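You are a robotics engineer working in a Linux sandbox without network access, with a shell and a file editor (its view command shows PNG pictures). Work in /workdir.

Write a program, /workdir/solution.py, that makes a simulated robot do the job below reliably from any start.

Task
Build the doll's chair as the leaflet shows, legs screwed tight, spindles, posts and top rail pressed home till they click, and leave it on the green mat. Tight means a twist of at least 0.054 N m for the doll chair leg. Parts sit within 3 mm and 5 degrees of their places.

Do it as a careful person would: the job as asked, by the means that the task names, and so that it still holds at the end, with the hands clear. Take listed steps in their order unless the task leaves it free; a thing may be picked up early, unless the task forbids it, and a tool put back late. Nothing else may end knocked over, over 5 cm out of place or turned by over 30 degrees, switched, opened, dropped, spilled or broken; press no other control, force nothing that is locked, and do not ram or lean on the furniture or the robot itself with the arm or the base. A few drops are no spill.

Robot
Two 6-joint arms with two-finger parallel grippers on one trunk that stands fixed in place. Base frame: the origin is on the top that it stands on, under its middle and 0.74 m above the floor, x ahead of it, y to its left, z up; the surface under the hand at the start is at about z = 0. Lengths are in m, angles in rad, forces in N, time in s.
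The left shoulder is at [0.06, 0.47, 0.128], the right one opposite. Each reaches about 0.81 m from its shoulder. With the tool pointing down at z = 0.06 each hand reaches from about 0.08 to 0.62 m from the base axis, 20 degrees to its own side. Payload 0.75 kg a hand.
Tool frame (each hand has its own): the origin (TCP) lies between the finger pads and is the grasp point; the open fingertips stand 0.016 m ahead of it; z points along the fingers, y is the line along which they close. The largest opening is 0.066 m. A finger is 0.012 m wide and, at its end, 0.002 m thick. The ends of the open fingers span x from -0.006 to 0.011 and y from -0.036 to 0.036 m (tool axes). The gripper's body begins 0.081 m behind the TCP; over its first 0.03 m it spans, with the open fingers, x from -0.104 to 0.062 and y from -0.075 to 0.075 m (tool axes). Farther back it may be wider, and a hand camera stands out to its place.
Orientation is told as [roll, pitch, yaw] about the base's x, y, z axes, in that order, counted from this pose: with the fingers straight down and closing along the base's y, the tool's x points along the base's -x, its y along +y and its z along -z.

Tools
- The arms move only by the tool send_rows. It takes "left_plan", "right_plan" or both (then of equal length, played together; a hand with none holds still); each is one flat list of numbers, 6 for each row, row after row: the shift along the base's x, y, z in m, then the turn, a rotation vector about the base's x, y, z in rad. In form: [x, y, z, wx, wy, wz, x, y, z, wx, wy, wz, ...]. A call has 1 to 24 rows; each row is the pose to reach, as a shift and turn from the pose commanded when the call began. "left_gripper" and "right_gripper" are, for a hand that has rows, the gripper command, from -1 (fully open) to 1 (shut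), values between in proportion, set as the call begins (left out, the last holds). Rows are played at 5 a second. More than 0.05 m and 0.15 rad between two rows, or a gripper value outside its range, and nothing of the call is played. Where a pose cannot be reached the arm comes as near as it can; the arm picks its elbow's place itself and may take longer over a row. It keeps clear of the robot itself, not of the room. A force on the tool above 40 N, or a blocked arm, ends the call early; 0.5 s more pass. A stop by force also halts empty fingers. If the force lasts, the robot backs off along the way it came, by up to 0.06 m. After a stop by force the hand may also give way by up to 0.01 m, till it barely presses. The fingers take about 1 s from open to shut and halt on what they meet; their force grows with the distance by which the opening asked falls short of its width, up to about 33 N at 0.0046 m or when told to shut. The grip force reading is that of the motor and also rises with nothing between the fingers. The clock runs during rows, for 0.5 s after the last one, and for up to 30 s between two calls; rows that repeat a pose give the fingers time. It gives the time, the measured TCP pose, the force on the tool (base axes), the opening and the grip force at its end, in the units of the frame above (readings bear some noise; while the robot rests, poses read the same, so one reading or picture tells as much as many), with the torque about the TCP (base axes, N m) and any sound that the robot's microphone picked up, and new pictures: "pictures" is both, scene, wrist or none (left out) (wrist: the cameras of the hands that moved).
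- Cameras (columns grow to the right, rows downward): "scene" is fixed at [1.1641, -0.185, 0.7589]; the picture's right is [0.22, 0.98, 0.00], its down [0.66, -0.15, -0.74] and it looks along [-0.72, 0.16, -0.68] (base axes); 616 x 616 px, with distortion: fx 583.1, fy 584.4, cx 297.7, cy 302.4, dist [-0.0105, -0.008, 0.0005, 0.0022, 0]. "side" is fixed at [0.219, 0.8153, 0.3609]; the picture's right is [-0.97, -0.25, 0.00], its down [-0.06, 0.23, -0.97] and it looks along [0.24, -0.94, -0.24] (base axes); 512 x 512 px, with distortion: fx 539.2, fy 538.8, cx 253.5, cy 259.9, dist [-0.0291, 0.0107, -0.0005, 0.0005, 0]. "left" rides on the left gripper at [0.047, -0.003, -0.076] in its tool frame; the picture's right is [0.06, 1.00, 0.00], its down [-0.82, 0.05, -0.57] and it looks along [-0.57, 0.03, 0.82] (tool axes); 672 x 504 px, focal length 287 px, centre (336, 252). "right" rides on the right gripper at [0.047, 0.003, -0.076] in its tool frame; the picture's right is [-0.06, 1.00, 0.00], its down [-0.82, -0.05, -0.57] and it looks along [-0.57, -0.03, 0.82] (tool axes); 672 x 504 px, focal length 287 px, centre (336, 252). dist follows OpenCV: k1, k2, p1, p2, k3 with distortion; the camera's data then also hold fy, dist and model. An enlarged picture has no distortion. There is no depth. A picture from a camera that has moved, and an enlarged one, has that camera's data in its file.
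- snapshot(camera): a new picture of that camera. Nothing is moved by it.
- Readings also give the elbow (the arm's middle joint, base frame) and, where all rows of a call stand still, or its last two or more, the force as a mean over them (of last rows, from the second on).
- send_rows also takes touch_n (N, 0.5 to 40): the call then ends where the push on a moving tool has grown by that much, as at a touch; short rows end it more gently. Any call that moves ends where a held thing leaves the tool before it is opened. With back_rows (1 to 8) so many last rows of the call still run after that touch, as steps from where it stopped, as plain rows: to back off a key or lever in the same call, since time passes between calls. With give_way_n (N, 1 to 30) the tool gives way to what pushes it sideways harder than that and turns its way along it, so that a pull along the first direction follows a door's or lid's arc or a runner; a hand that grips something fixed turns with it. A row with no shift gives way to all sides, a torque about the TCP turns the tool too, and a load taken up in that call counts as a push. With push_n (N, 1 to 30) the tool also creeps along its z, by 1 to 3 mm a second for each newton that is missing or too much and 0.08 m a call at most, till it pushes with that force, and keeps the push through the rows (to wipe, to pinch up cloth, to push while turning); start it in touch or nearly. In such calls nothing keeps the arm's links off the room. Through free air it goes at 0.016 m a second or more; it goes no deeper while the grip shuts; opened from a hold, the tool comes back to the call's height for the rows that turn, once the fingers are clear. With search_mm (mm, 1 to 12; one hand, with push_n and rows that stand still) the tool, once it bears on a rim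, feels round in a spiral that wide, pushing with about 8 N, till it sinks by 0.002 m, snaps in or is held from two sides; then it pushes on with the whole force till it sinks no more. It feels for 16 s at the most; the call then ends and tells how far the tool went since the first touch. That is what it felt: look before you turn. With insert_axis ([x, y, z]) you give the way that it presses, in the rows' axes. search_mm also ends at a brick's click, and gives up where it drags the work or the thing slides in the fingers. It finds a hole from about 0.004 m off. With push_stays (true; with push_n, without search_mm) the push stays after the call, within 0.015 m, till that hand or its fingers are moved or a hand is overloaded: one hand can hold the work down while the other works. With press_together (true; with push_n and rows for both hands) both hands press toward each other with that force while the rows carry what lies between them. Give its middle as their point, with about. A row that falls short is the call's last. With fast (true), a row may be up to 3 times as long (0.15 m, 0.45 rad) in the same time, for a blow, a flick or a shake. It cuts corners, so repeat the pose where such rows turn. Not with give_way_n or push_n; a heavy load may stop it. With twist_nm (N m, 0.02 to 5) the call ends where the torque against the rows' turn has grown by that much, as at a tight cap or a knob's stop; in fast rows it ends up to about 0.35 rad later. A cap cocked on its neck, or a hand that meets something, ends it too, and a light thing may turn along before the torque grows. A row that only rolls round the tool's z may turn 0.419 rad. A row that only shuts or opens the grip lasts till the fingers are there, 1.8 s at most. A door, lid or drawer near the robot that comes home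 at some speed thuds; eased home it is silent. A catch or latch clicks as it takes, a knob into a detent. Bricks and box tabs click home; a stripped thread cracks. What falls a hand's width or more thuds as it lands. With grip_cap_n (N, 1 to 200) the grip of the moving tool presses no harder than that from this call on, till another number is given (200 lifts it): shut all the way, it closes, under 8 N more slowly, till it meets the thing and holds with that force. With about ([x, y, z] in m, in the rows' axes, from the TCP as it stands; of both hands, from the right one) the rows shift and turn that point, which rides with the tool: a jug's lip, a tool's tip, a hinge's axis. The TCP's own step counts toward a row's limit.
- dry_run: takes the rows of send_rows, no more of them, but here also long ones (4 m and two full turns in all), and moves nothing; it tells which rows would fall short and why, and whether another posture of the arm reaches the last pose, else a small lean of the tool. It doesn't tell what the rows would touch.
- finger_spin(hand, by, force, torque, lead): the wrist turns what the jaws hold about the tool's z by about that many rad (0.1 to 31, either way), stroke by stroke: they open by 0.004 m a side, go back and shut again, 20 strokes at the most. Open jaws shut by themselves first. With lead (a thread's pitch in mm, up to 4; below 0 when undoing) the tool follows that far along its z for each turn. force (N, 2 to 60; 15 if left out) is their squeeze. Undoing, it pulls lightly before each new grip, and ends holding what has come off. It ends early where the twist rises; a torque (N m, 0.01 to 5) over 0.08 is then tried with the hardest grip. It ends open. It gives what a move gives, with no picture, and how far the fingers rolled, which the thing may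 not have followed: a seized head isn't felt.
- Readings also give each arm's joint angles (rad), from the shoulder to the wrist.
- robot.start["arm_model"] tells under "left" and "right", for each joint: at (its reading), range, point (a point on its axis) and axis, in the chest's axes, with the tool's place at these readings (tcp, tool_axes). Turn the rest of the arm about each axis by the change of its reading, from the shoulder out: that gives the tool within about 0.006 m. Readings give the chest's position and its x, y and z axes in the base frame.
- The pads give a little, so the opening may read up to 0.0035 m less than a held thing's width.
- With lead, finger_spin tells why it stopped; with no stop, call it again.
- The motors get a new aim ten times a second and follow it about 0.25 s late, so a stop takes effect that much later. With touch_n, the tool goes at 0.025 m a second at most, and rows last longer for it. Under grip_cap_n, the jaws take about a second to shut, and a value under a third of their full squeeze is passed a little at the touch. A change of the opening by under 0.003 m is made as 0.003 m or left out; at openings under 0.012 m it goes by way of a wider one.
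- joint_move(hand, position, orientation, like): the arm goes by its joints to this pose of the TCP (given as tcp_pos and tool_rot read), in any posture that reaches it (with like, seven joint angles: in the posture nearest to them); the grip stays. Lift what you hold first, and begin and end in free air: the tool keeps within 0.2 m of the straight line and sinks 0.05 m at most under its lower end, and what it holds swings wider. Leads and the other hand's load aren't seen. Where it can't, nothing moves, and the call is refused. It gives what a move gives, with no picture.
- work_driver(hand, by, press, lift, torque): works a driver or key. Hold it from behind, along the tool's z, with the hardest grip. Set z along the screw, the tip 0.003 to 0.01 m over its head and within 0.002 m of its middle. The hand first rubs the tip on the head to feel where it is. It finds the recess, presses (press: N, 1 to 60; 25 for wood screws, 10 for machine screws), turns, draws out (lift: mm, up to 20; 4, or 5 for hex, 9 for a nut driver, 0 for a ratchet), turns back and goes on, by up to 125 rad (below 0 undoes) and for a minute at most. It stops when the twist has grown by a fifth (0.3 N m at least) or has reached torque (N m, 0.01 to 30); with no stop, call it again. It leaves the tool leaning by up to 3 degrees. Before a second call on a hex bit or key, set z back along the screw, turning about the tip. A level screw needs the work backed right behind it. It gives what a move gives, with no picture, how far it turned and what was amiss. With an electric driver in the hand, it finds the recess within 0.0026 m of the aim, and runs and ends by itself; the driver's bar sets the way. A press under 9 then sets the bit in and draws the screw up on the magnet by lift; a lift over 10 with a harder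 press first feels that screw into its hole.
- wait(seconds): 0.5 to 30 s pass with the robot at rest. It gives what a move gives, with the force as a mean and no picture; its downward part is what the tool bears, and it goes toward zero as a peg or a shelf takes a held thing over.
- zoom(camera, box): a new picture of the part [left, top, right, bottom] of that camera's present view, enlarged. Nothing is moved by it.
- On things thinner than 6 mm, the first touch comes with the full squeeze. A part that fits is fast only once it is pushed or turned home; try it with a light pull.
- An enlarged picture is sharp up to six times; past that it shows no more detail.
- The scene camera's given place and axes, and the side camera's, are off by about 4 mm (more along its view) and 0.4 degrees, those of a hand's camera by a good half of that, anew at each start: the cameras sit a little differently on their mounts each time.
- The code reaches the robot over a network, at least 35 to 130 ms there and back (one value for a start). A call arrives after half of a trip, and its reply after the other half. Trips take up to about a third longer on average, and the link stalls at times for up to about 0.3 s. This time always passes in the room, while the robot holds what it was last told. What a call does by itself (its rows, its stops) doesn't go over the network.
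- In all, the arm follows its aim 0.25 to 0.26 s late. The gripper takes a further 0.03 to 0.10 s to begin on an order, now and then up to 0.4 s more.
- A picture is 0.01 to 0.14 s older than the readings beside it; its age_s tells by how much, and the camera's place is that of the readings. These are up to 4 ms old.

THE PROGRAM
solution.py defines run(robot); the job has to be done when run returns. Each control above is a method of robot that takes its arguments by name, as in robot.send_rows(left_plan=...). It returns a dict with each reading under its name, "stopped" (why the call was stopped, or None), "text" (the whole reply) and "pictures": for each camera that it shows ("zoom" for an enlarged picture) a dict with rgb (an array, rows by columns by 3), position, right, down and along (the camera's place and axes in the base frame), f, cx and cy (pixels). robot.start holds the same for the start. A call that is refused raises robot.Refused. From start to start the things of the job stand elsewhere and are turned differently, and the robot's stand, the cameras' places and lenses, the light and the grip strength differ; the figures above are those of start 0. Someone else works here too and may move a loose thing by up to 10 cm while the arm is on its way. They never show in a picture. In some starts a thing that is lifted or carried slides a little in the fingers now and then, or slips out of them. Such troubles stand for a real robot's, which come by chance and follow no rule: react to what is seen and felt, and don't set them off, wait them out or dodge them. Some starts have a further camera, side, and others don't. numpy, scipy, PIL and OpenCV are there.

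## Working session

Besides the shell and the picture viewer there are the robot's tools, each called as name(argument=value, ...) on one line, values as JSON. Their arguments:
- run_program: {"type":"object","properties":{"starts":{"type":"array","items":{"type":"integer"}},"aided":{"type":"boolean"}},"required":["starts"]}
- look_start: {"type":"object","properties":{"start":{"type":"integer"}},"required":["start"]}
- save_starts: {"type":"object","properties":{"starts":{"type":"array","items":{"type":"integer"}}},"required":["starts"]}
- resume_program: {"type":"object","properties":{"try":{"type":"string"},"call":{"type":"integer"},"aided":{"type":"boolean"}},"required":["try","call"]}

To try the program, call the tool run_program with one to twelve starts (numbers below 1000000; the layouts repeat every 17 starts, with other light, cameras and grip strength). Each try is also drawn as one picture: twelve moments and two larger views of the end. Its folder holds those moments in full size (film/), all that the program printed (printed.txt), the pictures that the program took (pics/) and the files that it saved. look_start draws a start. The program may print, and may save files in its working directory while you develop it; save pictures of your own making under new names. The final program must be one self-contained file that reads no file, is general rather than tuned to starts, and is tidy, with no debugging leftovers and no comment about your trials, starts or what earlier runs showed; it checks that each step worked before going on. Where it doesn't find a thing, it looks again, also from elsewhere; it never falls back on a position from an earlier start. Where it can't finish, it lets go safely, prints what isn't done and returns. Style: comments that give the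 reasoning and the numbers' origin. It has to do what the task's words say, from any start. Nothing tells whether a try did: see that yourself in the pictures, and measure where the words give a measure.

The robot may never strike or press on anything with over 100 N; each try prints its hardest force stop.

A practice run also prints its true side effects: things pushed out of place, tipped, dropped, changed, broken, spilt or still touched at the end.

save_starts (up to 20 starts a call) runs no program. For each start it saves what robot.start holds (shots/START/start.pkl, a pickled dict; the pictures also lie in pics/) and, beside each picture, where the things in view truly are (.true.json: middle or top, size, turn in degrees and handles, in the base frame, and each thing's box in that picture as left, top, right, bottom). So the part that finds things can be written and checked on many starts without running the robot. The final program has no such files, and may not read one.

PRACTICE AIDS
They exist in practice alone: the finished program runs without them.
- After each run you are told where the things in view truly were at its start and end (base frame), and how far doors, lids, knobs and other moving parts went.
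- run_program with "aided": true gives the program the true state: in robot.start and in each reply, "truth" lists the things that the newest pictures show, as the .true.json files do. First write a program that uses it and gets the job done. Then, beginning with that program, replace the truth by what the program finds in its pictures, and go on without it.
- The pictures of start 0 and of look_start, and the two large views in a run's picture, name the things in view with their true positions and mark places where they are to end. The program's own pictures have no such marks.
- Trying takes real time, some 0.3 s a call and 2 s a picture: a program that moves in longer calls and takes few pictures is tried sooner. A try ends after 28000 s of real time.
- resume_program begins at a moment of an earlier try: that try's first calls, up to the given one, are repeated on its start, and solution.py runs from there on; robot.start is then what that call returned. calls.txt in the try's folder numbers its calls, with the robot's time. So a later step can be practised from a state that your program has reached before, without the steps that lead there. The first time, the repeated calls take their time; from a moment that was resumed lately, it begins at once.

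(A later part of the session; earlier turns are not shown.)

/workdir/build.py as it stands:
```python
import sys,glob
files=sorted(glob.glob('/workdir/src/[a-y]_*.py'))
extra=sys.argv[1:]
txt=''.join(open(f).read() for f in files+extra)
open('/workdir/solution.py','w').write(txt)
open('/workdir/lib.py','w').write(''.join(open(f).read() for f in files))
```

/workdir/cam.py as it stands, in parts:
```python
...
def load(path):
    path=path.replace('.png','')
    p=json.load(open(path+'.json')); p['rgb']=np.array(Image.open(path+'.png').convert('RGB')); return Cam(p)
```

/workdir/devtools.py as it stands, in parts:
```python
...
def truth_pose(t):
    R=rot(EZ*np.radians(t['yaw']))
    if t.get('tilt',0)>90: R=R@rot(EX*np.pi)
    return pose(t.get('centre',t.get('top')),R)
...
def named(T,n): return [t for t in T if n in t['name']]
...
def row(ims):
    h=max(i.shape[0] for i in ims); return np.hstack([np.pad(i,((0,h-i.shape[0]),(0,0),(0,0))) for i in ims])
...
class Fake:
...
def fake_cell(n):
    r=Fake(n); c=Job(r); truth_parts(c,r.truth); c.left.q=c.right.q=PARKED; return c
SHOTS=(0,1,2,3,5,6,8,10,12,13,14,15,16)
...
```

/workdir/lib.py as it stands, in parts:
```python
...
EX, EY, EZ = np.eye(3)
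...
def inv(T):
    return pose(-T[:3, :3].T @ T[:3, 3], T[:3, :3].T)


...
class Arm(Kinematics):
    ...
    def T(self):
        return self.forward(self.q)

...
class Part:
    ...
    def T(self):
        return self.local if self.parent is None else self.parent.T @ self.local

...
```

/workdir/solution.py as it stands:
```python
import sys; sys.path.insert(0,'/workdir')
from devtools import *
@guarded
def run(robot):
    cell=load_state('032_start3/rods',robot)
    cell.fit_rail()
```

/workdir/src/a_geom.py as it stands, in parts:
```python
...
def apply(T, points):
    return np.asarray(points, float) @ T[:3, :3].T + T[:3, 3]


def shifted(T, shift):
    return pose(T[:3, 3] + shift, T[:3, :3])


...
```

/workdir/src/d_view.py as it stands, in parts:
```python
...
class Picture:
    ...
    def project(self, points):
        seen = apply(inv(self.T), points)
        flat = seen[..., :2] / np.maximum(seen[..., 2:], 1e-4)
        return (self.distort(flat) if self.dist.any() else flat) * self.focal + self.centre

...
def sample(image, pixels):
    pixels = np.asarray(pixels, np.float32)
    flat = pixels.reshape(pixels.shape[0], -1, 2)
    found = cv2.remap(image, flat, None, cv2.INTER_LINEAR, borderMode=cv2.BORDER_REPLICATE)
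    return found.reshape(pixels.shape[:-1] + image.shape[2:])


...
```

View /workdir/start0/pics/000_scene.png

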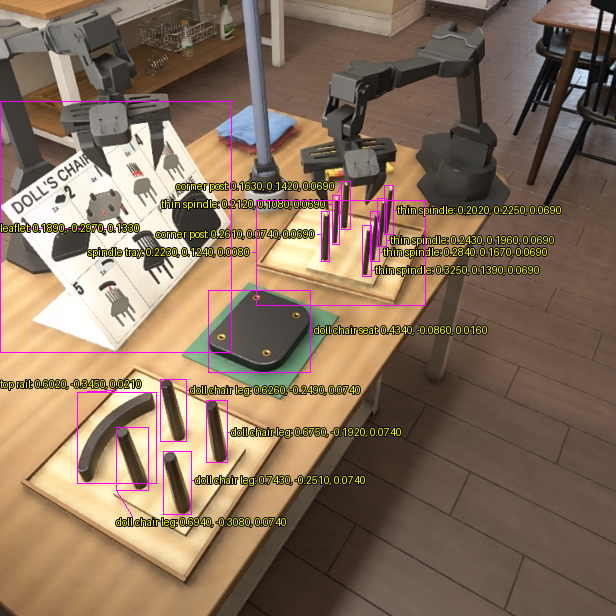

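```bash
cd /workdir && ls shots/0 shots/0/pics && cat shots/0/pics/*scene.true.json | head -c 3000; cat mont.py; python3 - <<'E'
import pickle,cv2,numpy as np
ims=[]
for n in (0,1,2,3,5,6,8,10,12,13,14,15):
    s=pickle.load(open(f'/workdir/shots/{n}/start.pkl','rb'))
    im=np.asarray(s['pictures']['scene']['rgb'])[...,2::-1].copy()
    im=cv2.resize(im,(480,480),interpolation=cv2.INTER_AREA)
    cv2.putText(im,str(n),(5,20),0,0.7,(0,0,255),2)
    ims.append(im)
cv2.imwrite('/workdir/view/a.png',np.vstack([np.hstack(ims[i:i+4]) for i in (0,4,8)]))
E
```

```text
shots/0:
pics
start.pkl

shots/0/pics:
000_left.json
000_left.png
000_left.true.json
000_right.json
000_right.png
000_right.true.json
000_scene.json
000_scene.png
000_scene.true.json
000_side.json
000_side.png
000_side.true.json
{"time_s": 0.0, "things": [{"name": "green mat", "top": [0.434, -0.086, 0.005], "size": [0.22, 0.2], "yaw": 139.0}, {"name": "doll chair seat", "centre": [0.434, -0.086, 0.016], "size": [0.164, 0.14, 0.022], "yaw": 139.0, "tilt": 180, "foot_top_z": [0.005, 0.027], "box": [208, 290, 310, 372]}, {"name": "doll chair leg", "centre": [0.743, -0.251, 0.074], "size": [0.022, 0.022, 0.132], "yaw": 139.0, "tilt": 180, "foot_top_z": [0.008, 0.14], "box": [163, 451, 191, 514]}, {"name": "doll chair leg", "centre": [0.675, -0.192, 0.074], "size": [0.022, 0.022, 0.132], "yaw": 139.0, "tilt": 180, "foot_top_z": [0.008, 0.14], "box": [206, 400, 227, 462]}, {"name": "doll chair leg", "centre": [0.694, -0.308, 0.074], "size": [0.022, 0.022, 0.132], "yaw": 139.0, "tilt": 180, "foot_top_z": [0.008, 0.14], "box": [116, 427, 148, 490]}, {"name": "doll chair leg", "centre": [0.626, -0.249, 0.074], "size": [0.022, 0.022, 0.132], "yaw": 139.0, "tilt": 180, "foot_top_z": [0.008, 0.14], "box": [160, 379, 186, 441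]}, {"name": "corner post", "centre": [0.261, 0.074, 0.069], "size": [0.015, 0.015, 0.124], "yaw": 145.0, "tilt": 0, "foot_top_z": [0.007, 0.131], "box": [321, 211, 329, 261]}, {"name": "thin spindle", "centre": [0.325, 0.139, 0.069], "size": [0.011, 0.011, 0.124], "yaw": 145.0, "tilt": 0, "foot_top_z": [0.007, 0.131], "box": [362, 225, 371, 276]}, {"name": "thin spindle", "centre": [0.284, 0.167, 0.069], "size": [0.011, 0.011, 0.124], "yaw": 145.0, "tilt": 0, "foot_top_z": [0.007, 0.131], "box": [370, 211, 379, 261]}, {"name": "thin spindle", "centre": [0.212, 0.108, 0.069], "size": [0.011, 0.011, 0.124], "yaw": 145.0, "tilt": 0, "foot_top_z": [0.007, 0.131], "box": [332, 195, 339, 244]}, {"name": "thin spindle", "centre": [0.243, 0.196, 0.069], "size": [0.011, 0.011, 0.124], "yaw": 145.0, "tilt": 0, "foot_top_z": [0.007, 0.131], "box": [377, 198, 386, 246]}, {"name": "thin spindle", "centre": [0.202, 0.225, 0.069], "size": [0.011, 0.011, 0.124], "yaw": 145.0, "tilt": 0, "foot_top_z": [0.007, 0.131], "box": [384, 185, 393, 234]}, {"name": "corner post", "centre": [0.163, 0.142, 0.069], "size": [0.015, 0.015, 0.124], "yaw": 145.0, "tilt": 0, "foot_top_z": [0.007, 0.131], "box": [341, 181, 350, 229]}, {"name": "top rail", "centre": [0.602, -0.345, 0.021], "size": [0.159, 0.04, 0.03], "yaw": 139.0, "tilt": 0, "foot_top_z": [0.006, 0.036], "box": [77, 392, 156, 483]}, {"name": "spindle tray", "centre": [0.223, 0.124, 0.008], "size": [0.25, 0.29, 0.016], "yaw": 145.0, "tilt": 0, "foot_top_z": [0.0, 0.016], "box": [256, 200, 425, 305]}, {"name": "leaflet", "centre": [0.189, -0.297, 0.133], "size": [0.42, 0.193, 0.265], "yaw": 144.0, "tilt": 0, "foot_top_z": [0.0, 0.265], "box": [0, 101, 231, 352]}]}import sys
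from PIL import Image, ImageDraw
def mont(files,out,n=3,scale=1.0,label=True):
    ims=[Image.open(f).convert('RGB') for f in files]
    w=max(i.width for i in ims); h=max(i.height for i in ims)
    w=int(w*scale);h=int(h*scale)
    W=Image.new('RGB',(w*n,h*((len(ims)+n-1)//n)))
    for k,(i,f) in enumerate(zip(ims,files)):
        i=i.resize((int(i.width*scale),int(i.height*scale)),Image.LANCZOS)
        if label: ImageDraw.Draw(i).text((3,3),'/'.join(f.split('/')[-3:]),fill=(255,0,255))
        W.paste(i,((k%n)*w,(k//n)*h))
    W.save(out)
if __name__=='__main__':
    mont(sys.argv[4:],sys.argv[1],int(sys.argv[2]),float(sys.argv[3]))
```

View /workdir/view/a.png

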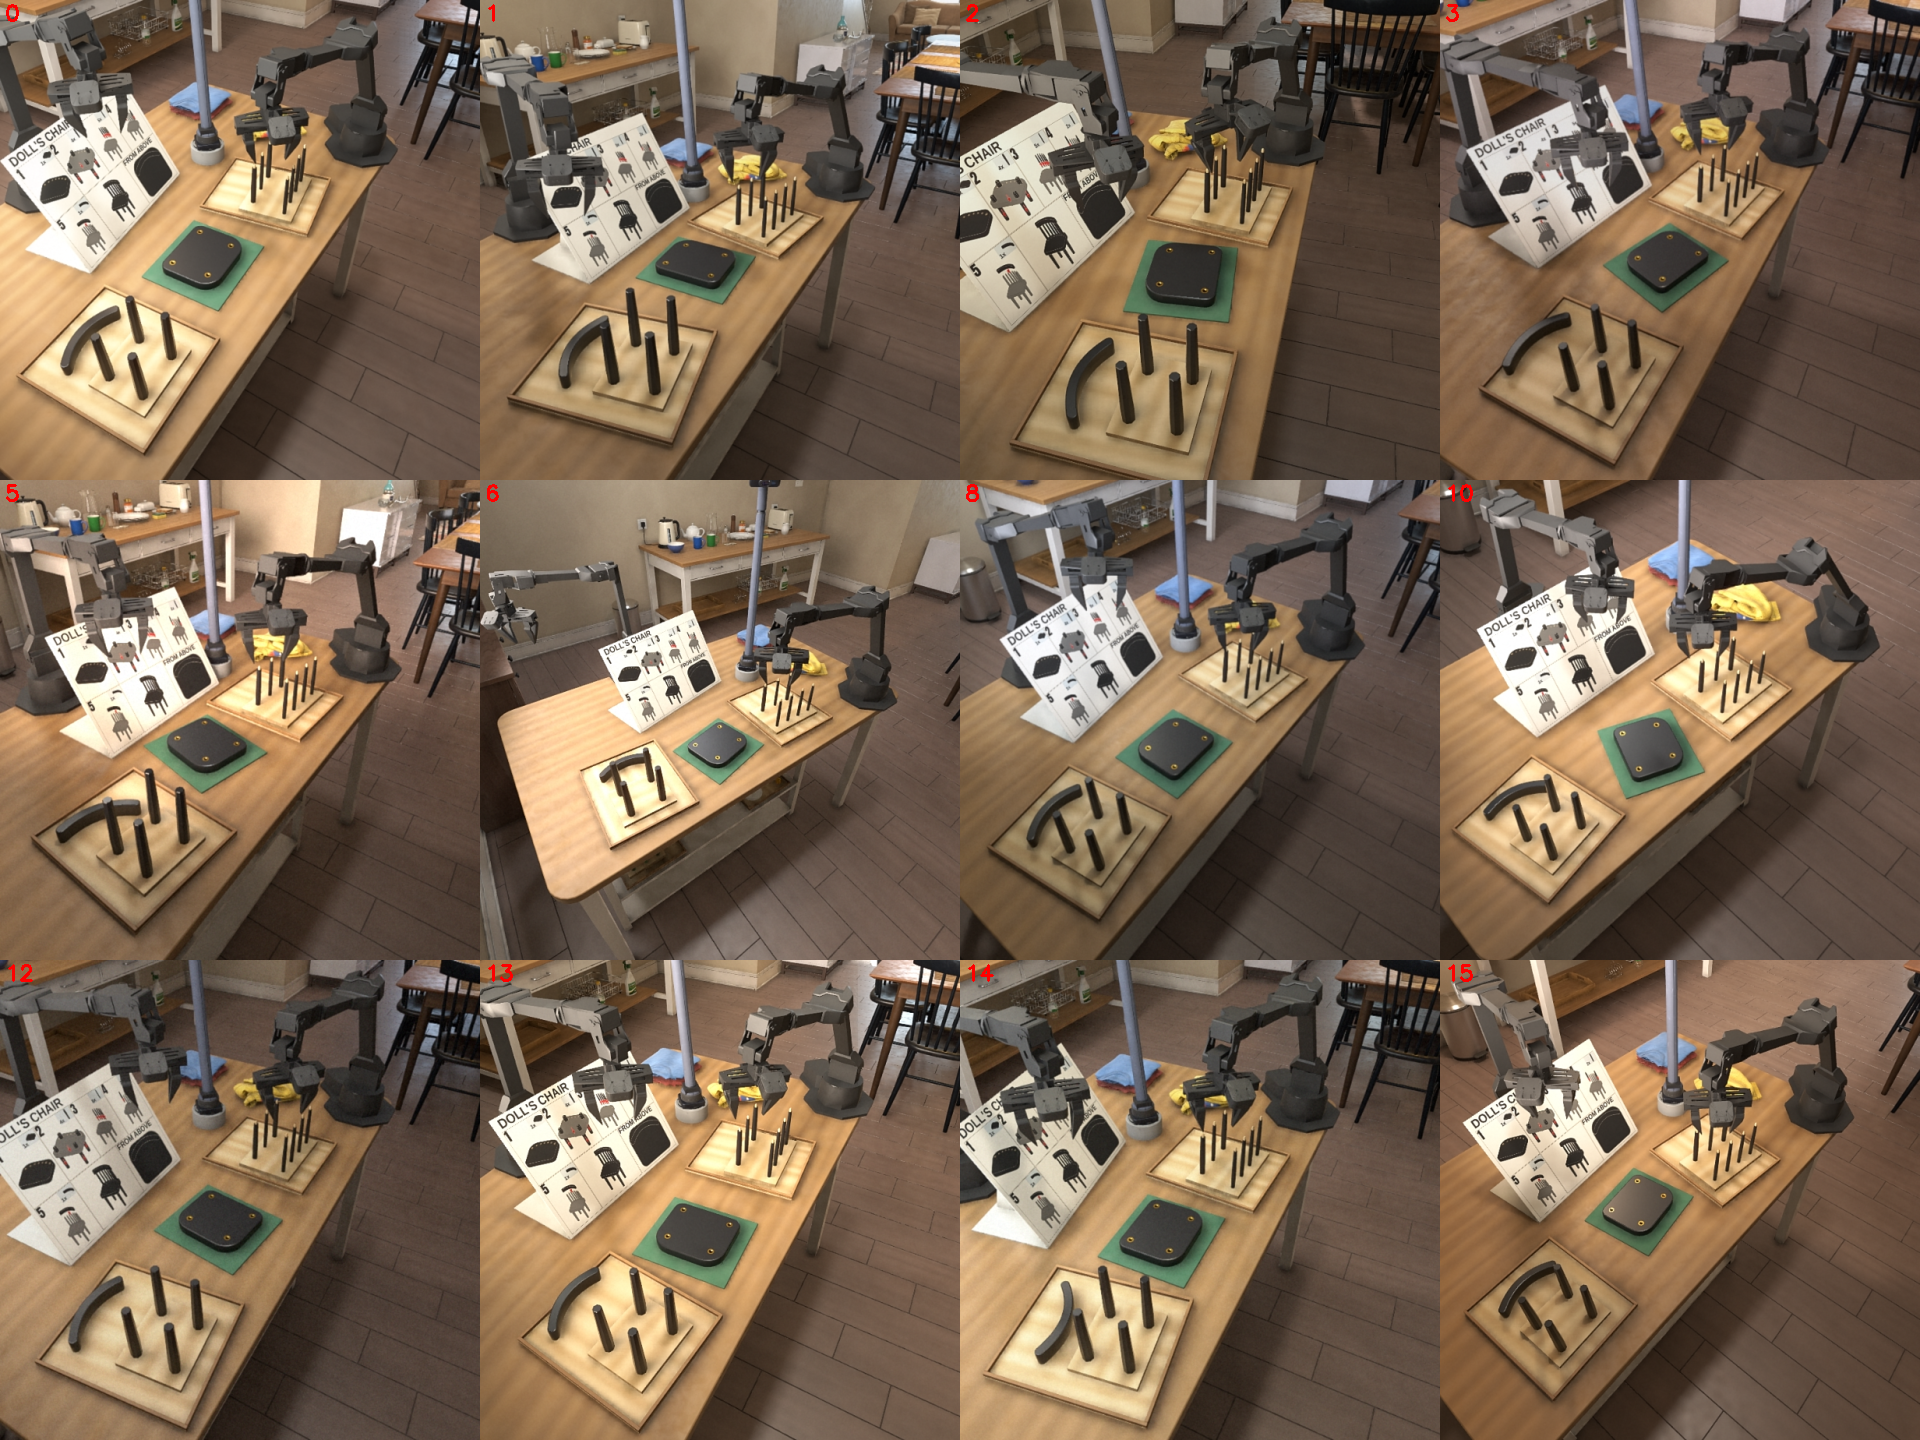

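```bash
cd /workdir && python3 build.py && cat > t1.py <<'E'
from devtools import *
for n in SHOTS:
    r=Fake(n); T=r.truth
    tr=named(T,'spindle tray')
    out=[]
    if tr:
        B=inv(truth_pose(tr[0]))
        for k in ('post','thin'):
            out.append(sorted([tuple(np.round(apply(B,t['centre'])[:2]*1e3).astype(int)) for t in named(T,k)]))
    print(n,out,[t['name'] for t in T if not any(k in t['name'] for k in('leg','thin','post','seat','mat','rail','leaflet','spindle tray'))], named(T,'leaflet') and named(T,'leaflet')[0]['size'], np.round(r.start['left_tcp_pos'],2),np.round(r.start['right_tcp_pos'],2))
c=fake_cell(2); print(c.right.T[:3,3], c.right.T[:3,2])
ims=[]
for n in (2,5):
    c=fake_cell(n); p=c.scene.lens
    for tray in (c.tray.T, truth_pose(named(c.truth0,'spindle tray')[0])):
        tray=shifted(tray,-EZ*tray[2,3])
        t=np.arange(-0.17,0.17,0.0007); g=np.stack([*np.meshgrid(t,-t),np.full((len(t),)*2,0.014)],-1)
        im=sample(p.rgb,p.project(apply(tray,g)))[...,::-1].astype(np.uint8).copy()
        for v in np.arange(-0.15,0.151,0.05):
            k=int((v+0.17)/0.0007); im[k,::4]=(255,0,0); im[::4,k]=(255,0,0)
        ims.append(im)
cv2.imwrite('view/a.png',np.vstack([row(ims[:2]),row(ims[2:])]))
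E
python3 t1.py
```

```text
0 [[(-60, 19), (59, 20)], [(-75, -71), (-25, -70), (0, 19), (25, -70), (75, -71)]] [] [0.42, 0.193, 0.265] [0.34 0.08 0.21] [ 0.33 -0.26  0.31]
1 [[(-60, 20), (61, 19)], [(-76, -70), (-25, -70), (1, 20), (24, -70), (75, -71)]] [] [] [0.35 0.05 0.21] [ 0.43 -0.34  0.21]
2 [] [] [0.42, 0.193, 0.265] [0.35 0.06 0.21] [ 0.37 -0.19  0.21]
3 [] [] [0.42, 0.193, 0.265] [0.34 0.08 0.24] [ 0.36 -0.21  0.21]
5 [[(-59, 20), (60, 20)], [(-75, -70), (-24, -70), (1, 20), (25, -70), (75, -70)]] [] [0.42, 0.193, 0.265] [0.35 0.07 0.21] [ 0.34 -0.25  0.25]
6 [[(-60, 19), (60, 20)], [(-75, -71), (-25, -70), (0, 20), (25, -70), (75, -69)]] [] [] [0.34 0.1  0.21] [ 0.29 -0.75  0.25]
8 [[(-60, 21), (60, 20)], [(-75, -69), (-25, -70), (0, 21), (24, -70), (74, -70)]] [] [0.42, 0.193, 0.265] [0.34 0.1  0.21] [ 0.28 -0.22  0.32]
10 [[(-59, 20), (60, 19)], [(-75, -71), (-25, -70), (0, 20), (25, -71), (75, -71)]] [] [0.42, 0.193, 0.265] [0.35 0.04 0.21] [ 0.3  -0.19  0.27]
12 [[(-60, 19), (60, 20)], [(-75, -71), (-25, -70), (0, 20), (25, -70), (75, -70)]] [] [0.42, 0.193, 0.265] [0.34 0.1  0.21] [ 0.3  -0.19  0.26]
13 [[(-60, 20), (61, 20)], [(-74, -70), (-25, -70), (0, 20), (25, -70), (76, -70)]] [] [0.42, 0.193, 0.265] [0.35 0.05 0.21] [ 0.34 -0.24  0.25]
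14 [[(-60, 20), (60, 22)], [(-74, -70), (-24, -70), (0, 21), (26, -69), (76, -68)]] [] [0.42, 0.193, 0.265] [0.34 0.08 0.21] [ 0.34 -0.25  0.25]
15 [[(-60, 20), (60, 20)], [(-75, -70), (-25, -70), (1, 20), (25, -71), (76, -70)]] [] [0.42, 0.193, 0.265] [0.34 0.07 0.21] [ 0.33 -0.31  0.27]
16 [[(-60, 19), (59, 21)], [(-75, -70), (-25, -70), (0, 21), (25, -70), (75, -69)]] [] [0.42, 0.193, 0.265] [0.34 0.07 0.21] [ 0.29 -0.21  0.31]
[ 0.42686592 -0.4698      0.3120983 ] [ 0.51550137  0.         -0.85688875]Traceback (most recent call last):
  File "/workdir/t1.py", line 15, in <module>
    for tray in (c.tray.T, truth_pose(named(c.truth0,'spindle tray')[0])):
                                      ~~~~~~~~~~~~~~~~~~~~~~~~~~~~~~^^^
IndexError: list index out of range
```

View /workdir/view/a.png

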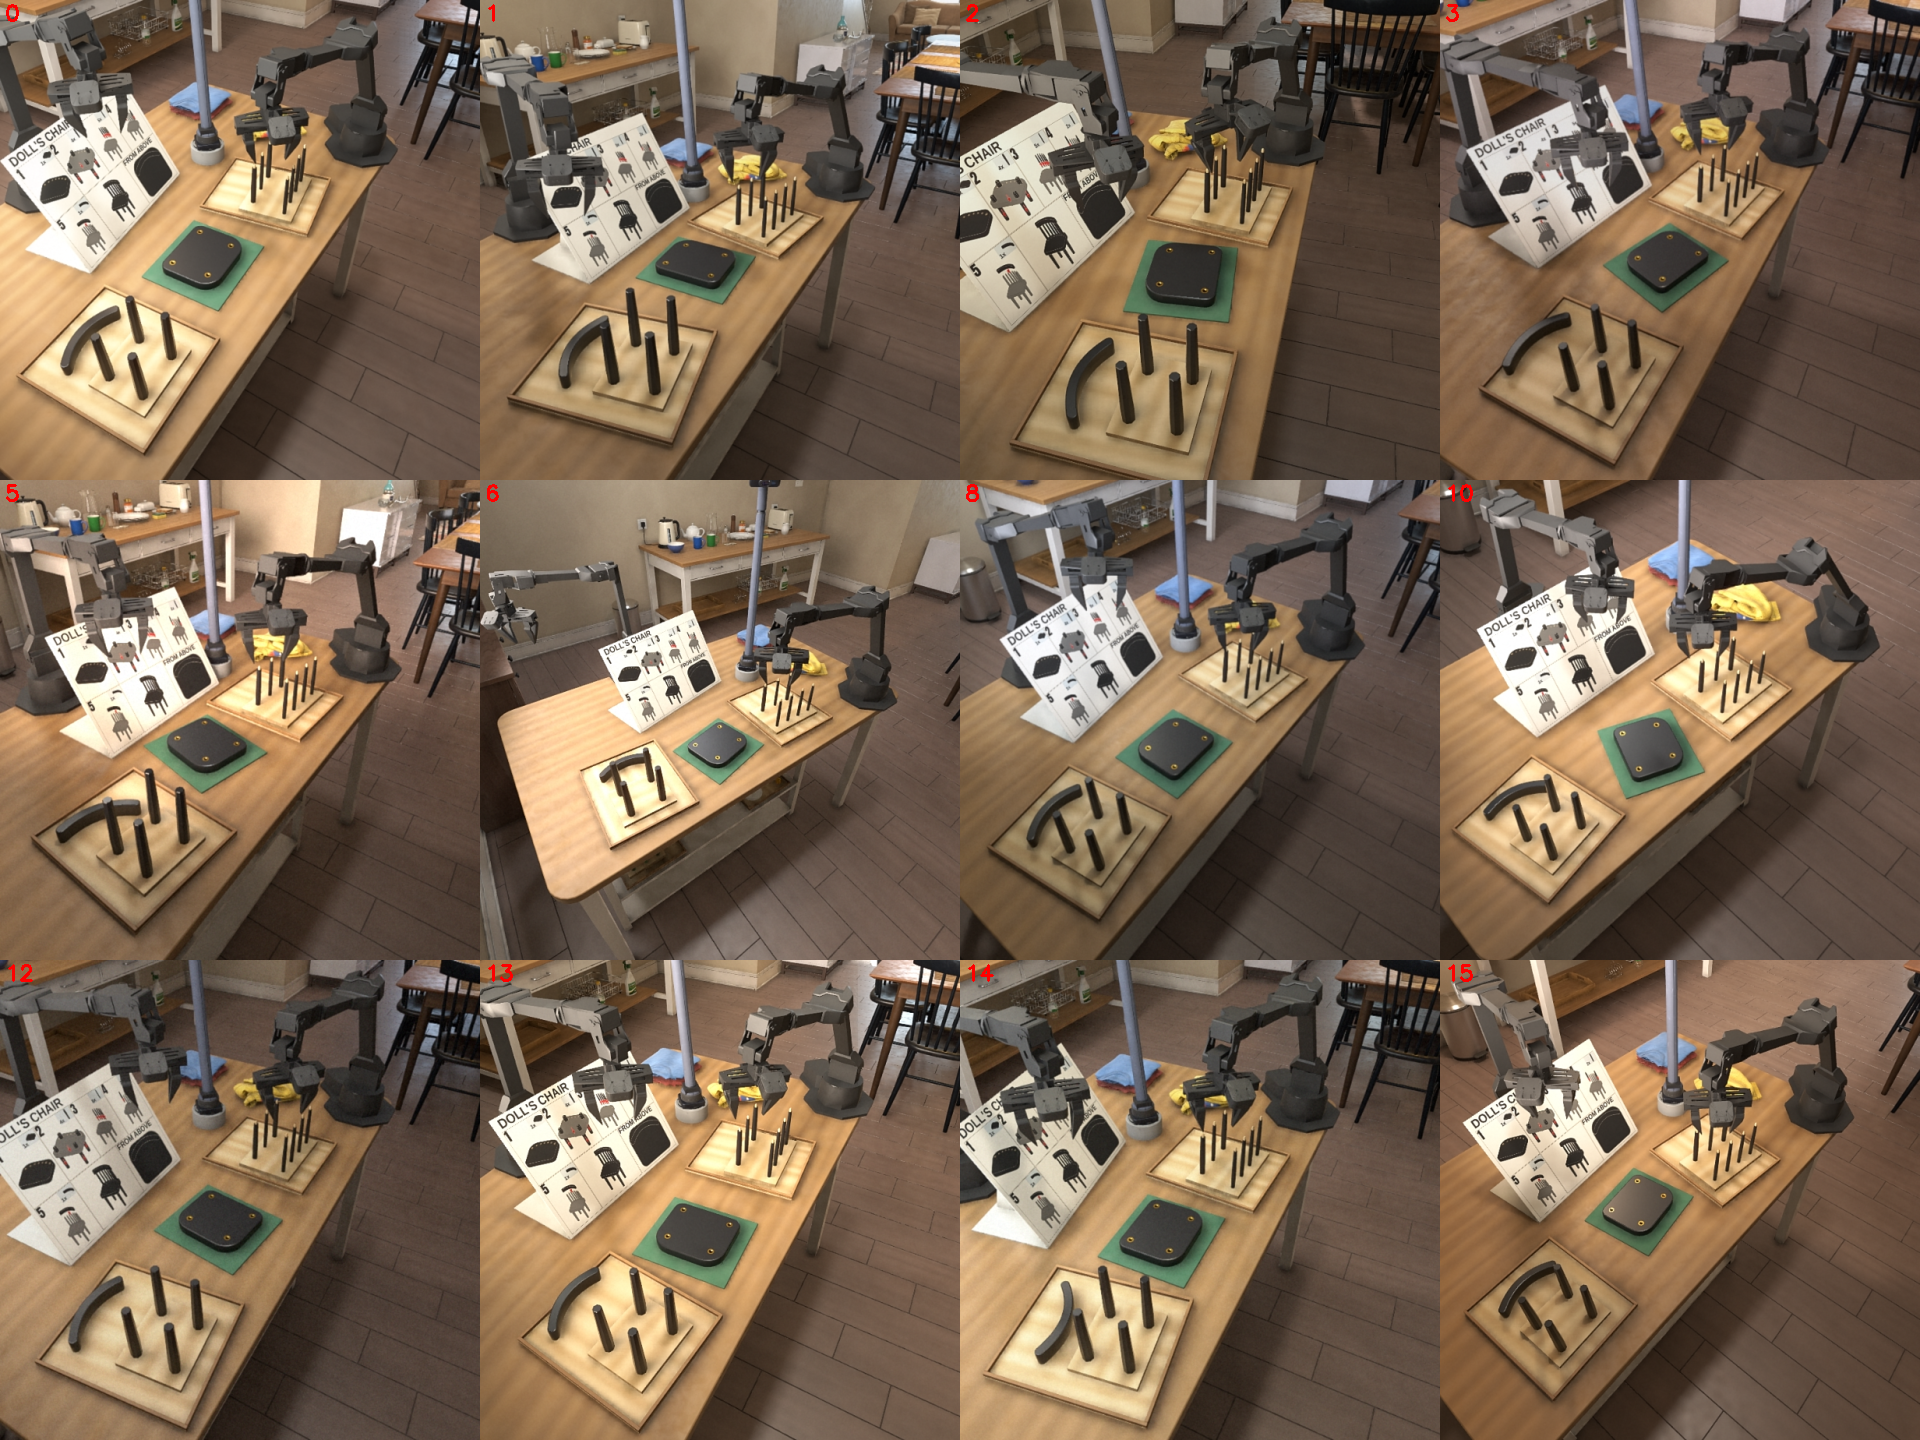

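```bash
cd /workdir && rm view/a.png && sed -i 's/for n in (2,5):/for n in (5,13):/; /^for n in SHOTS/,/^    print(n,out/d' t1.py && python3 t1.py
```

```text
[ 0.42686592 -0.4698      0.3120983 ] [ 0.51550137  0.         -0.85688875]
```

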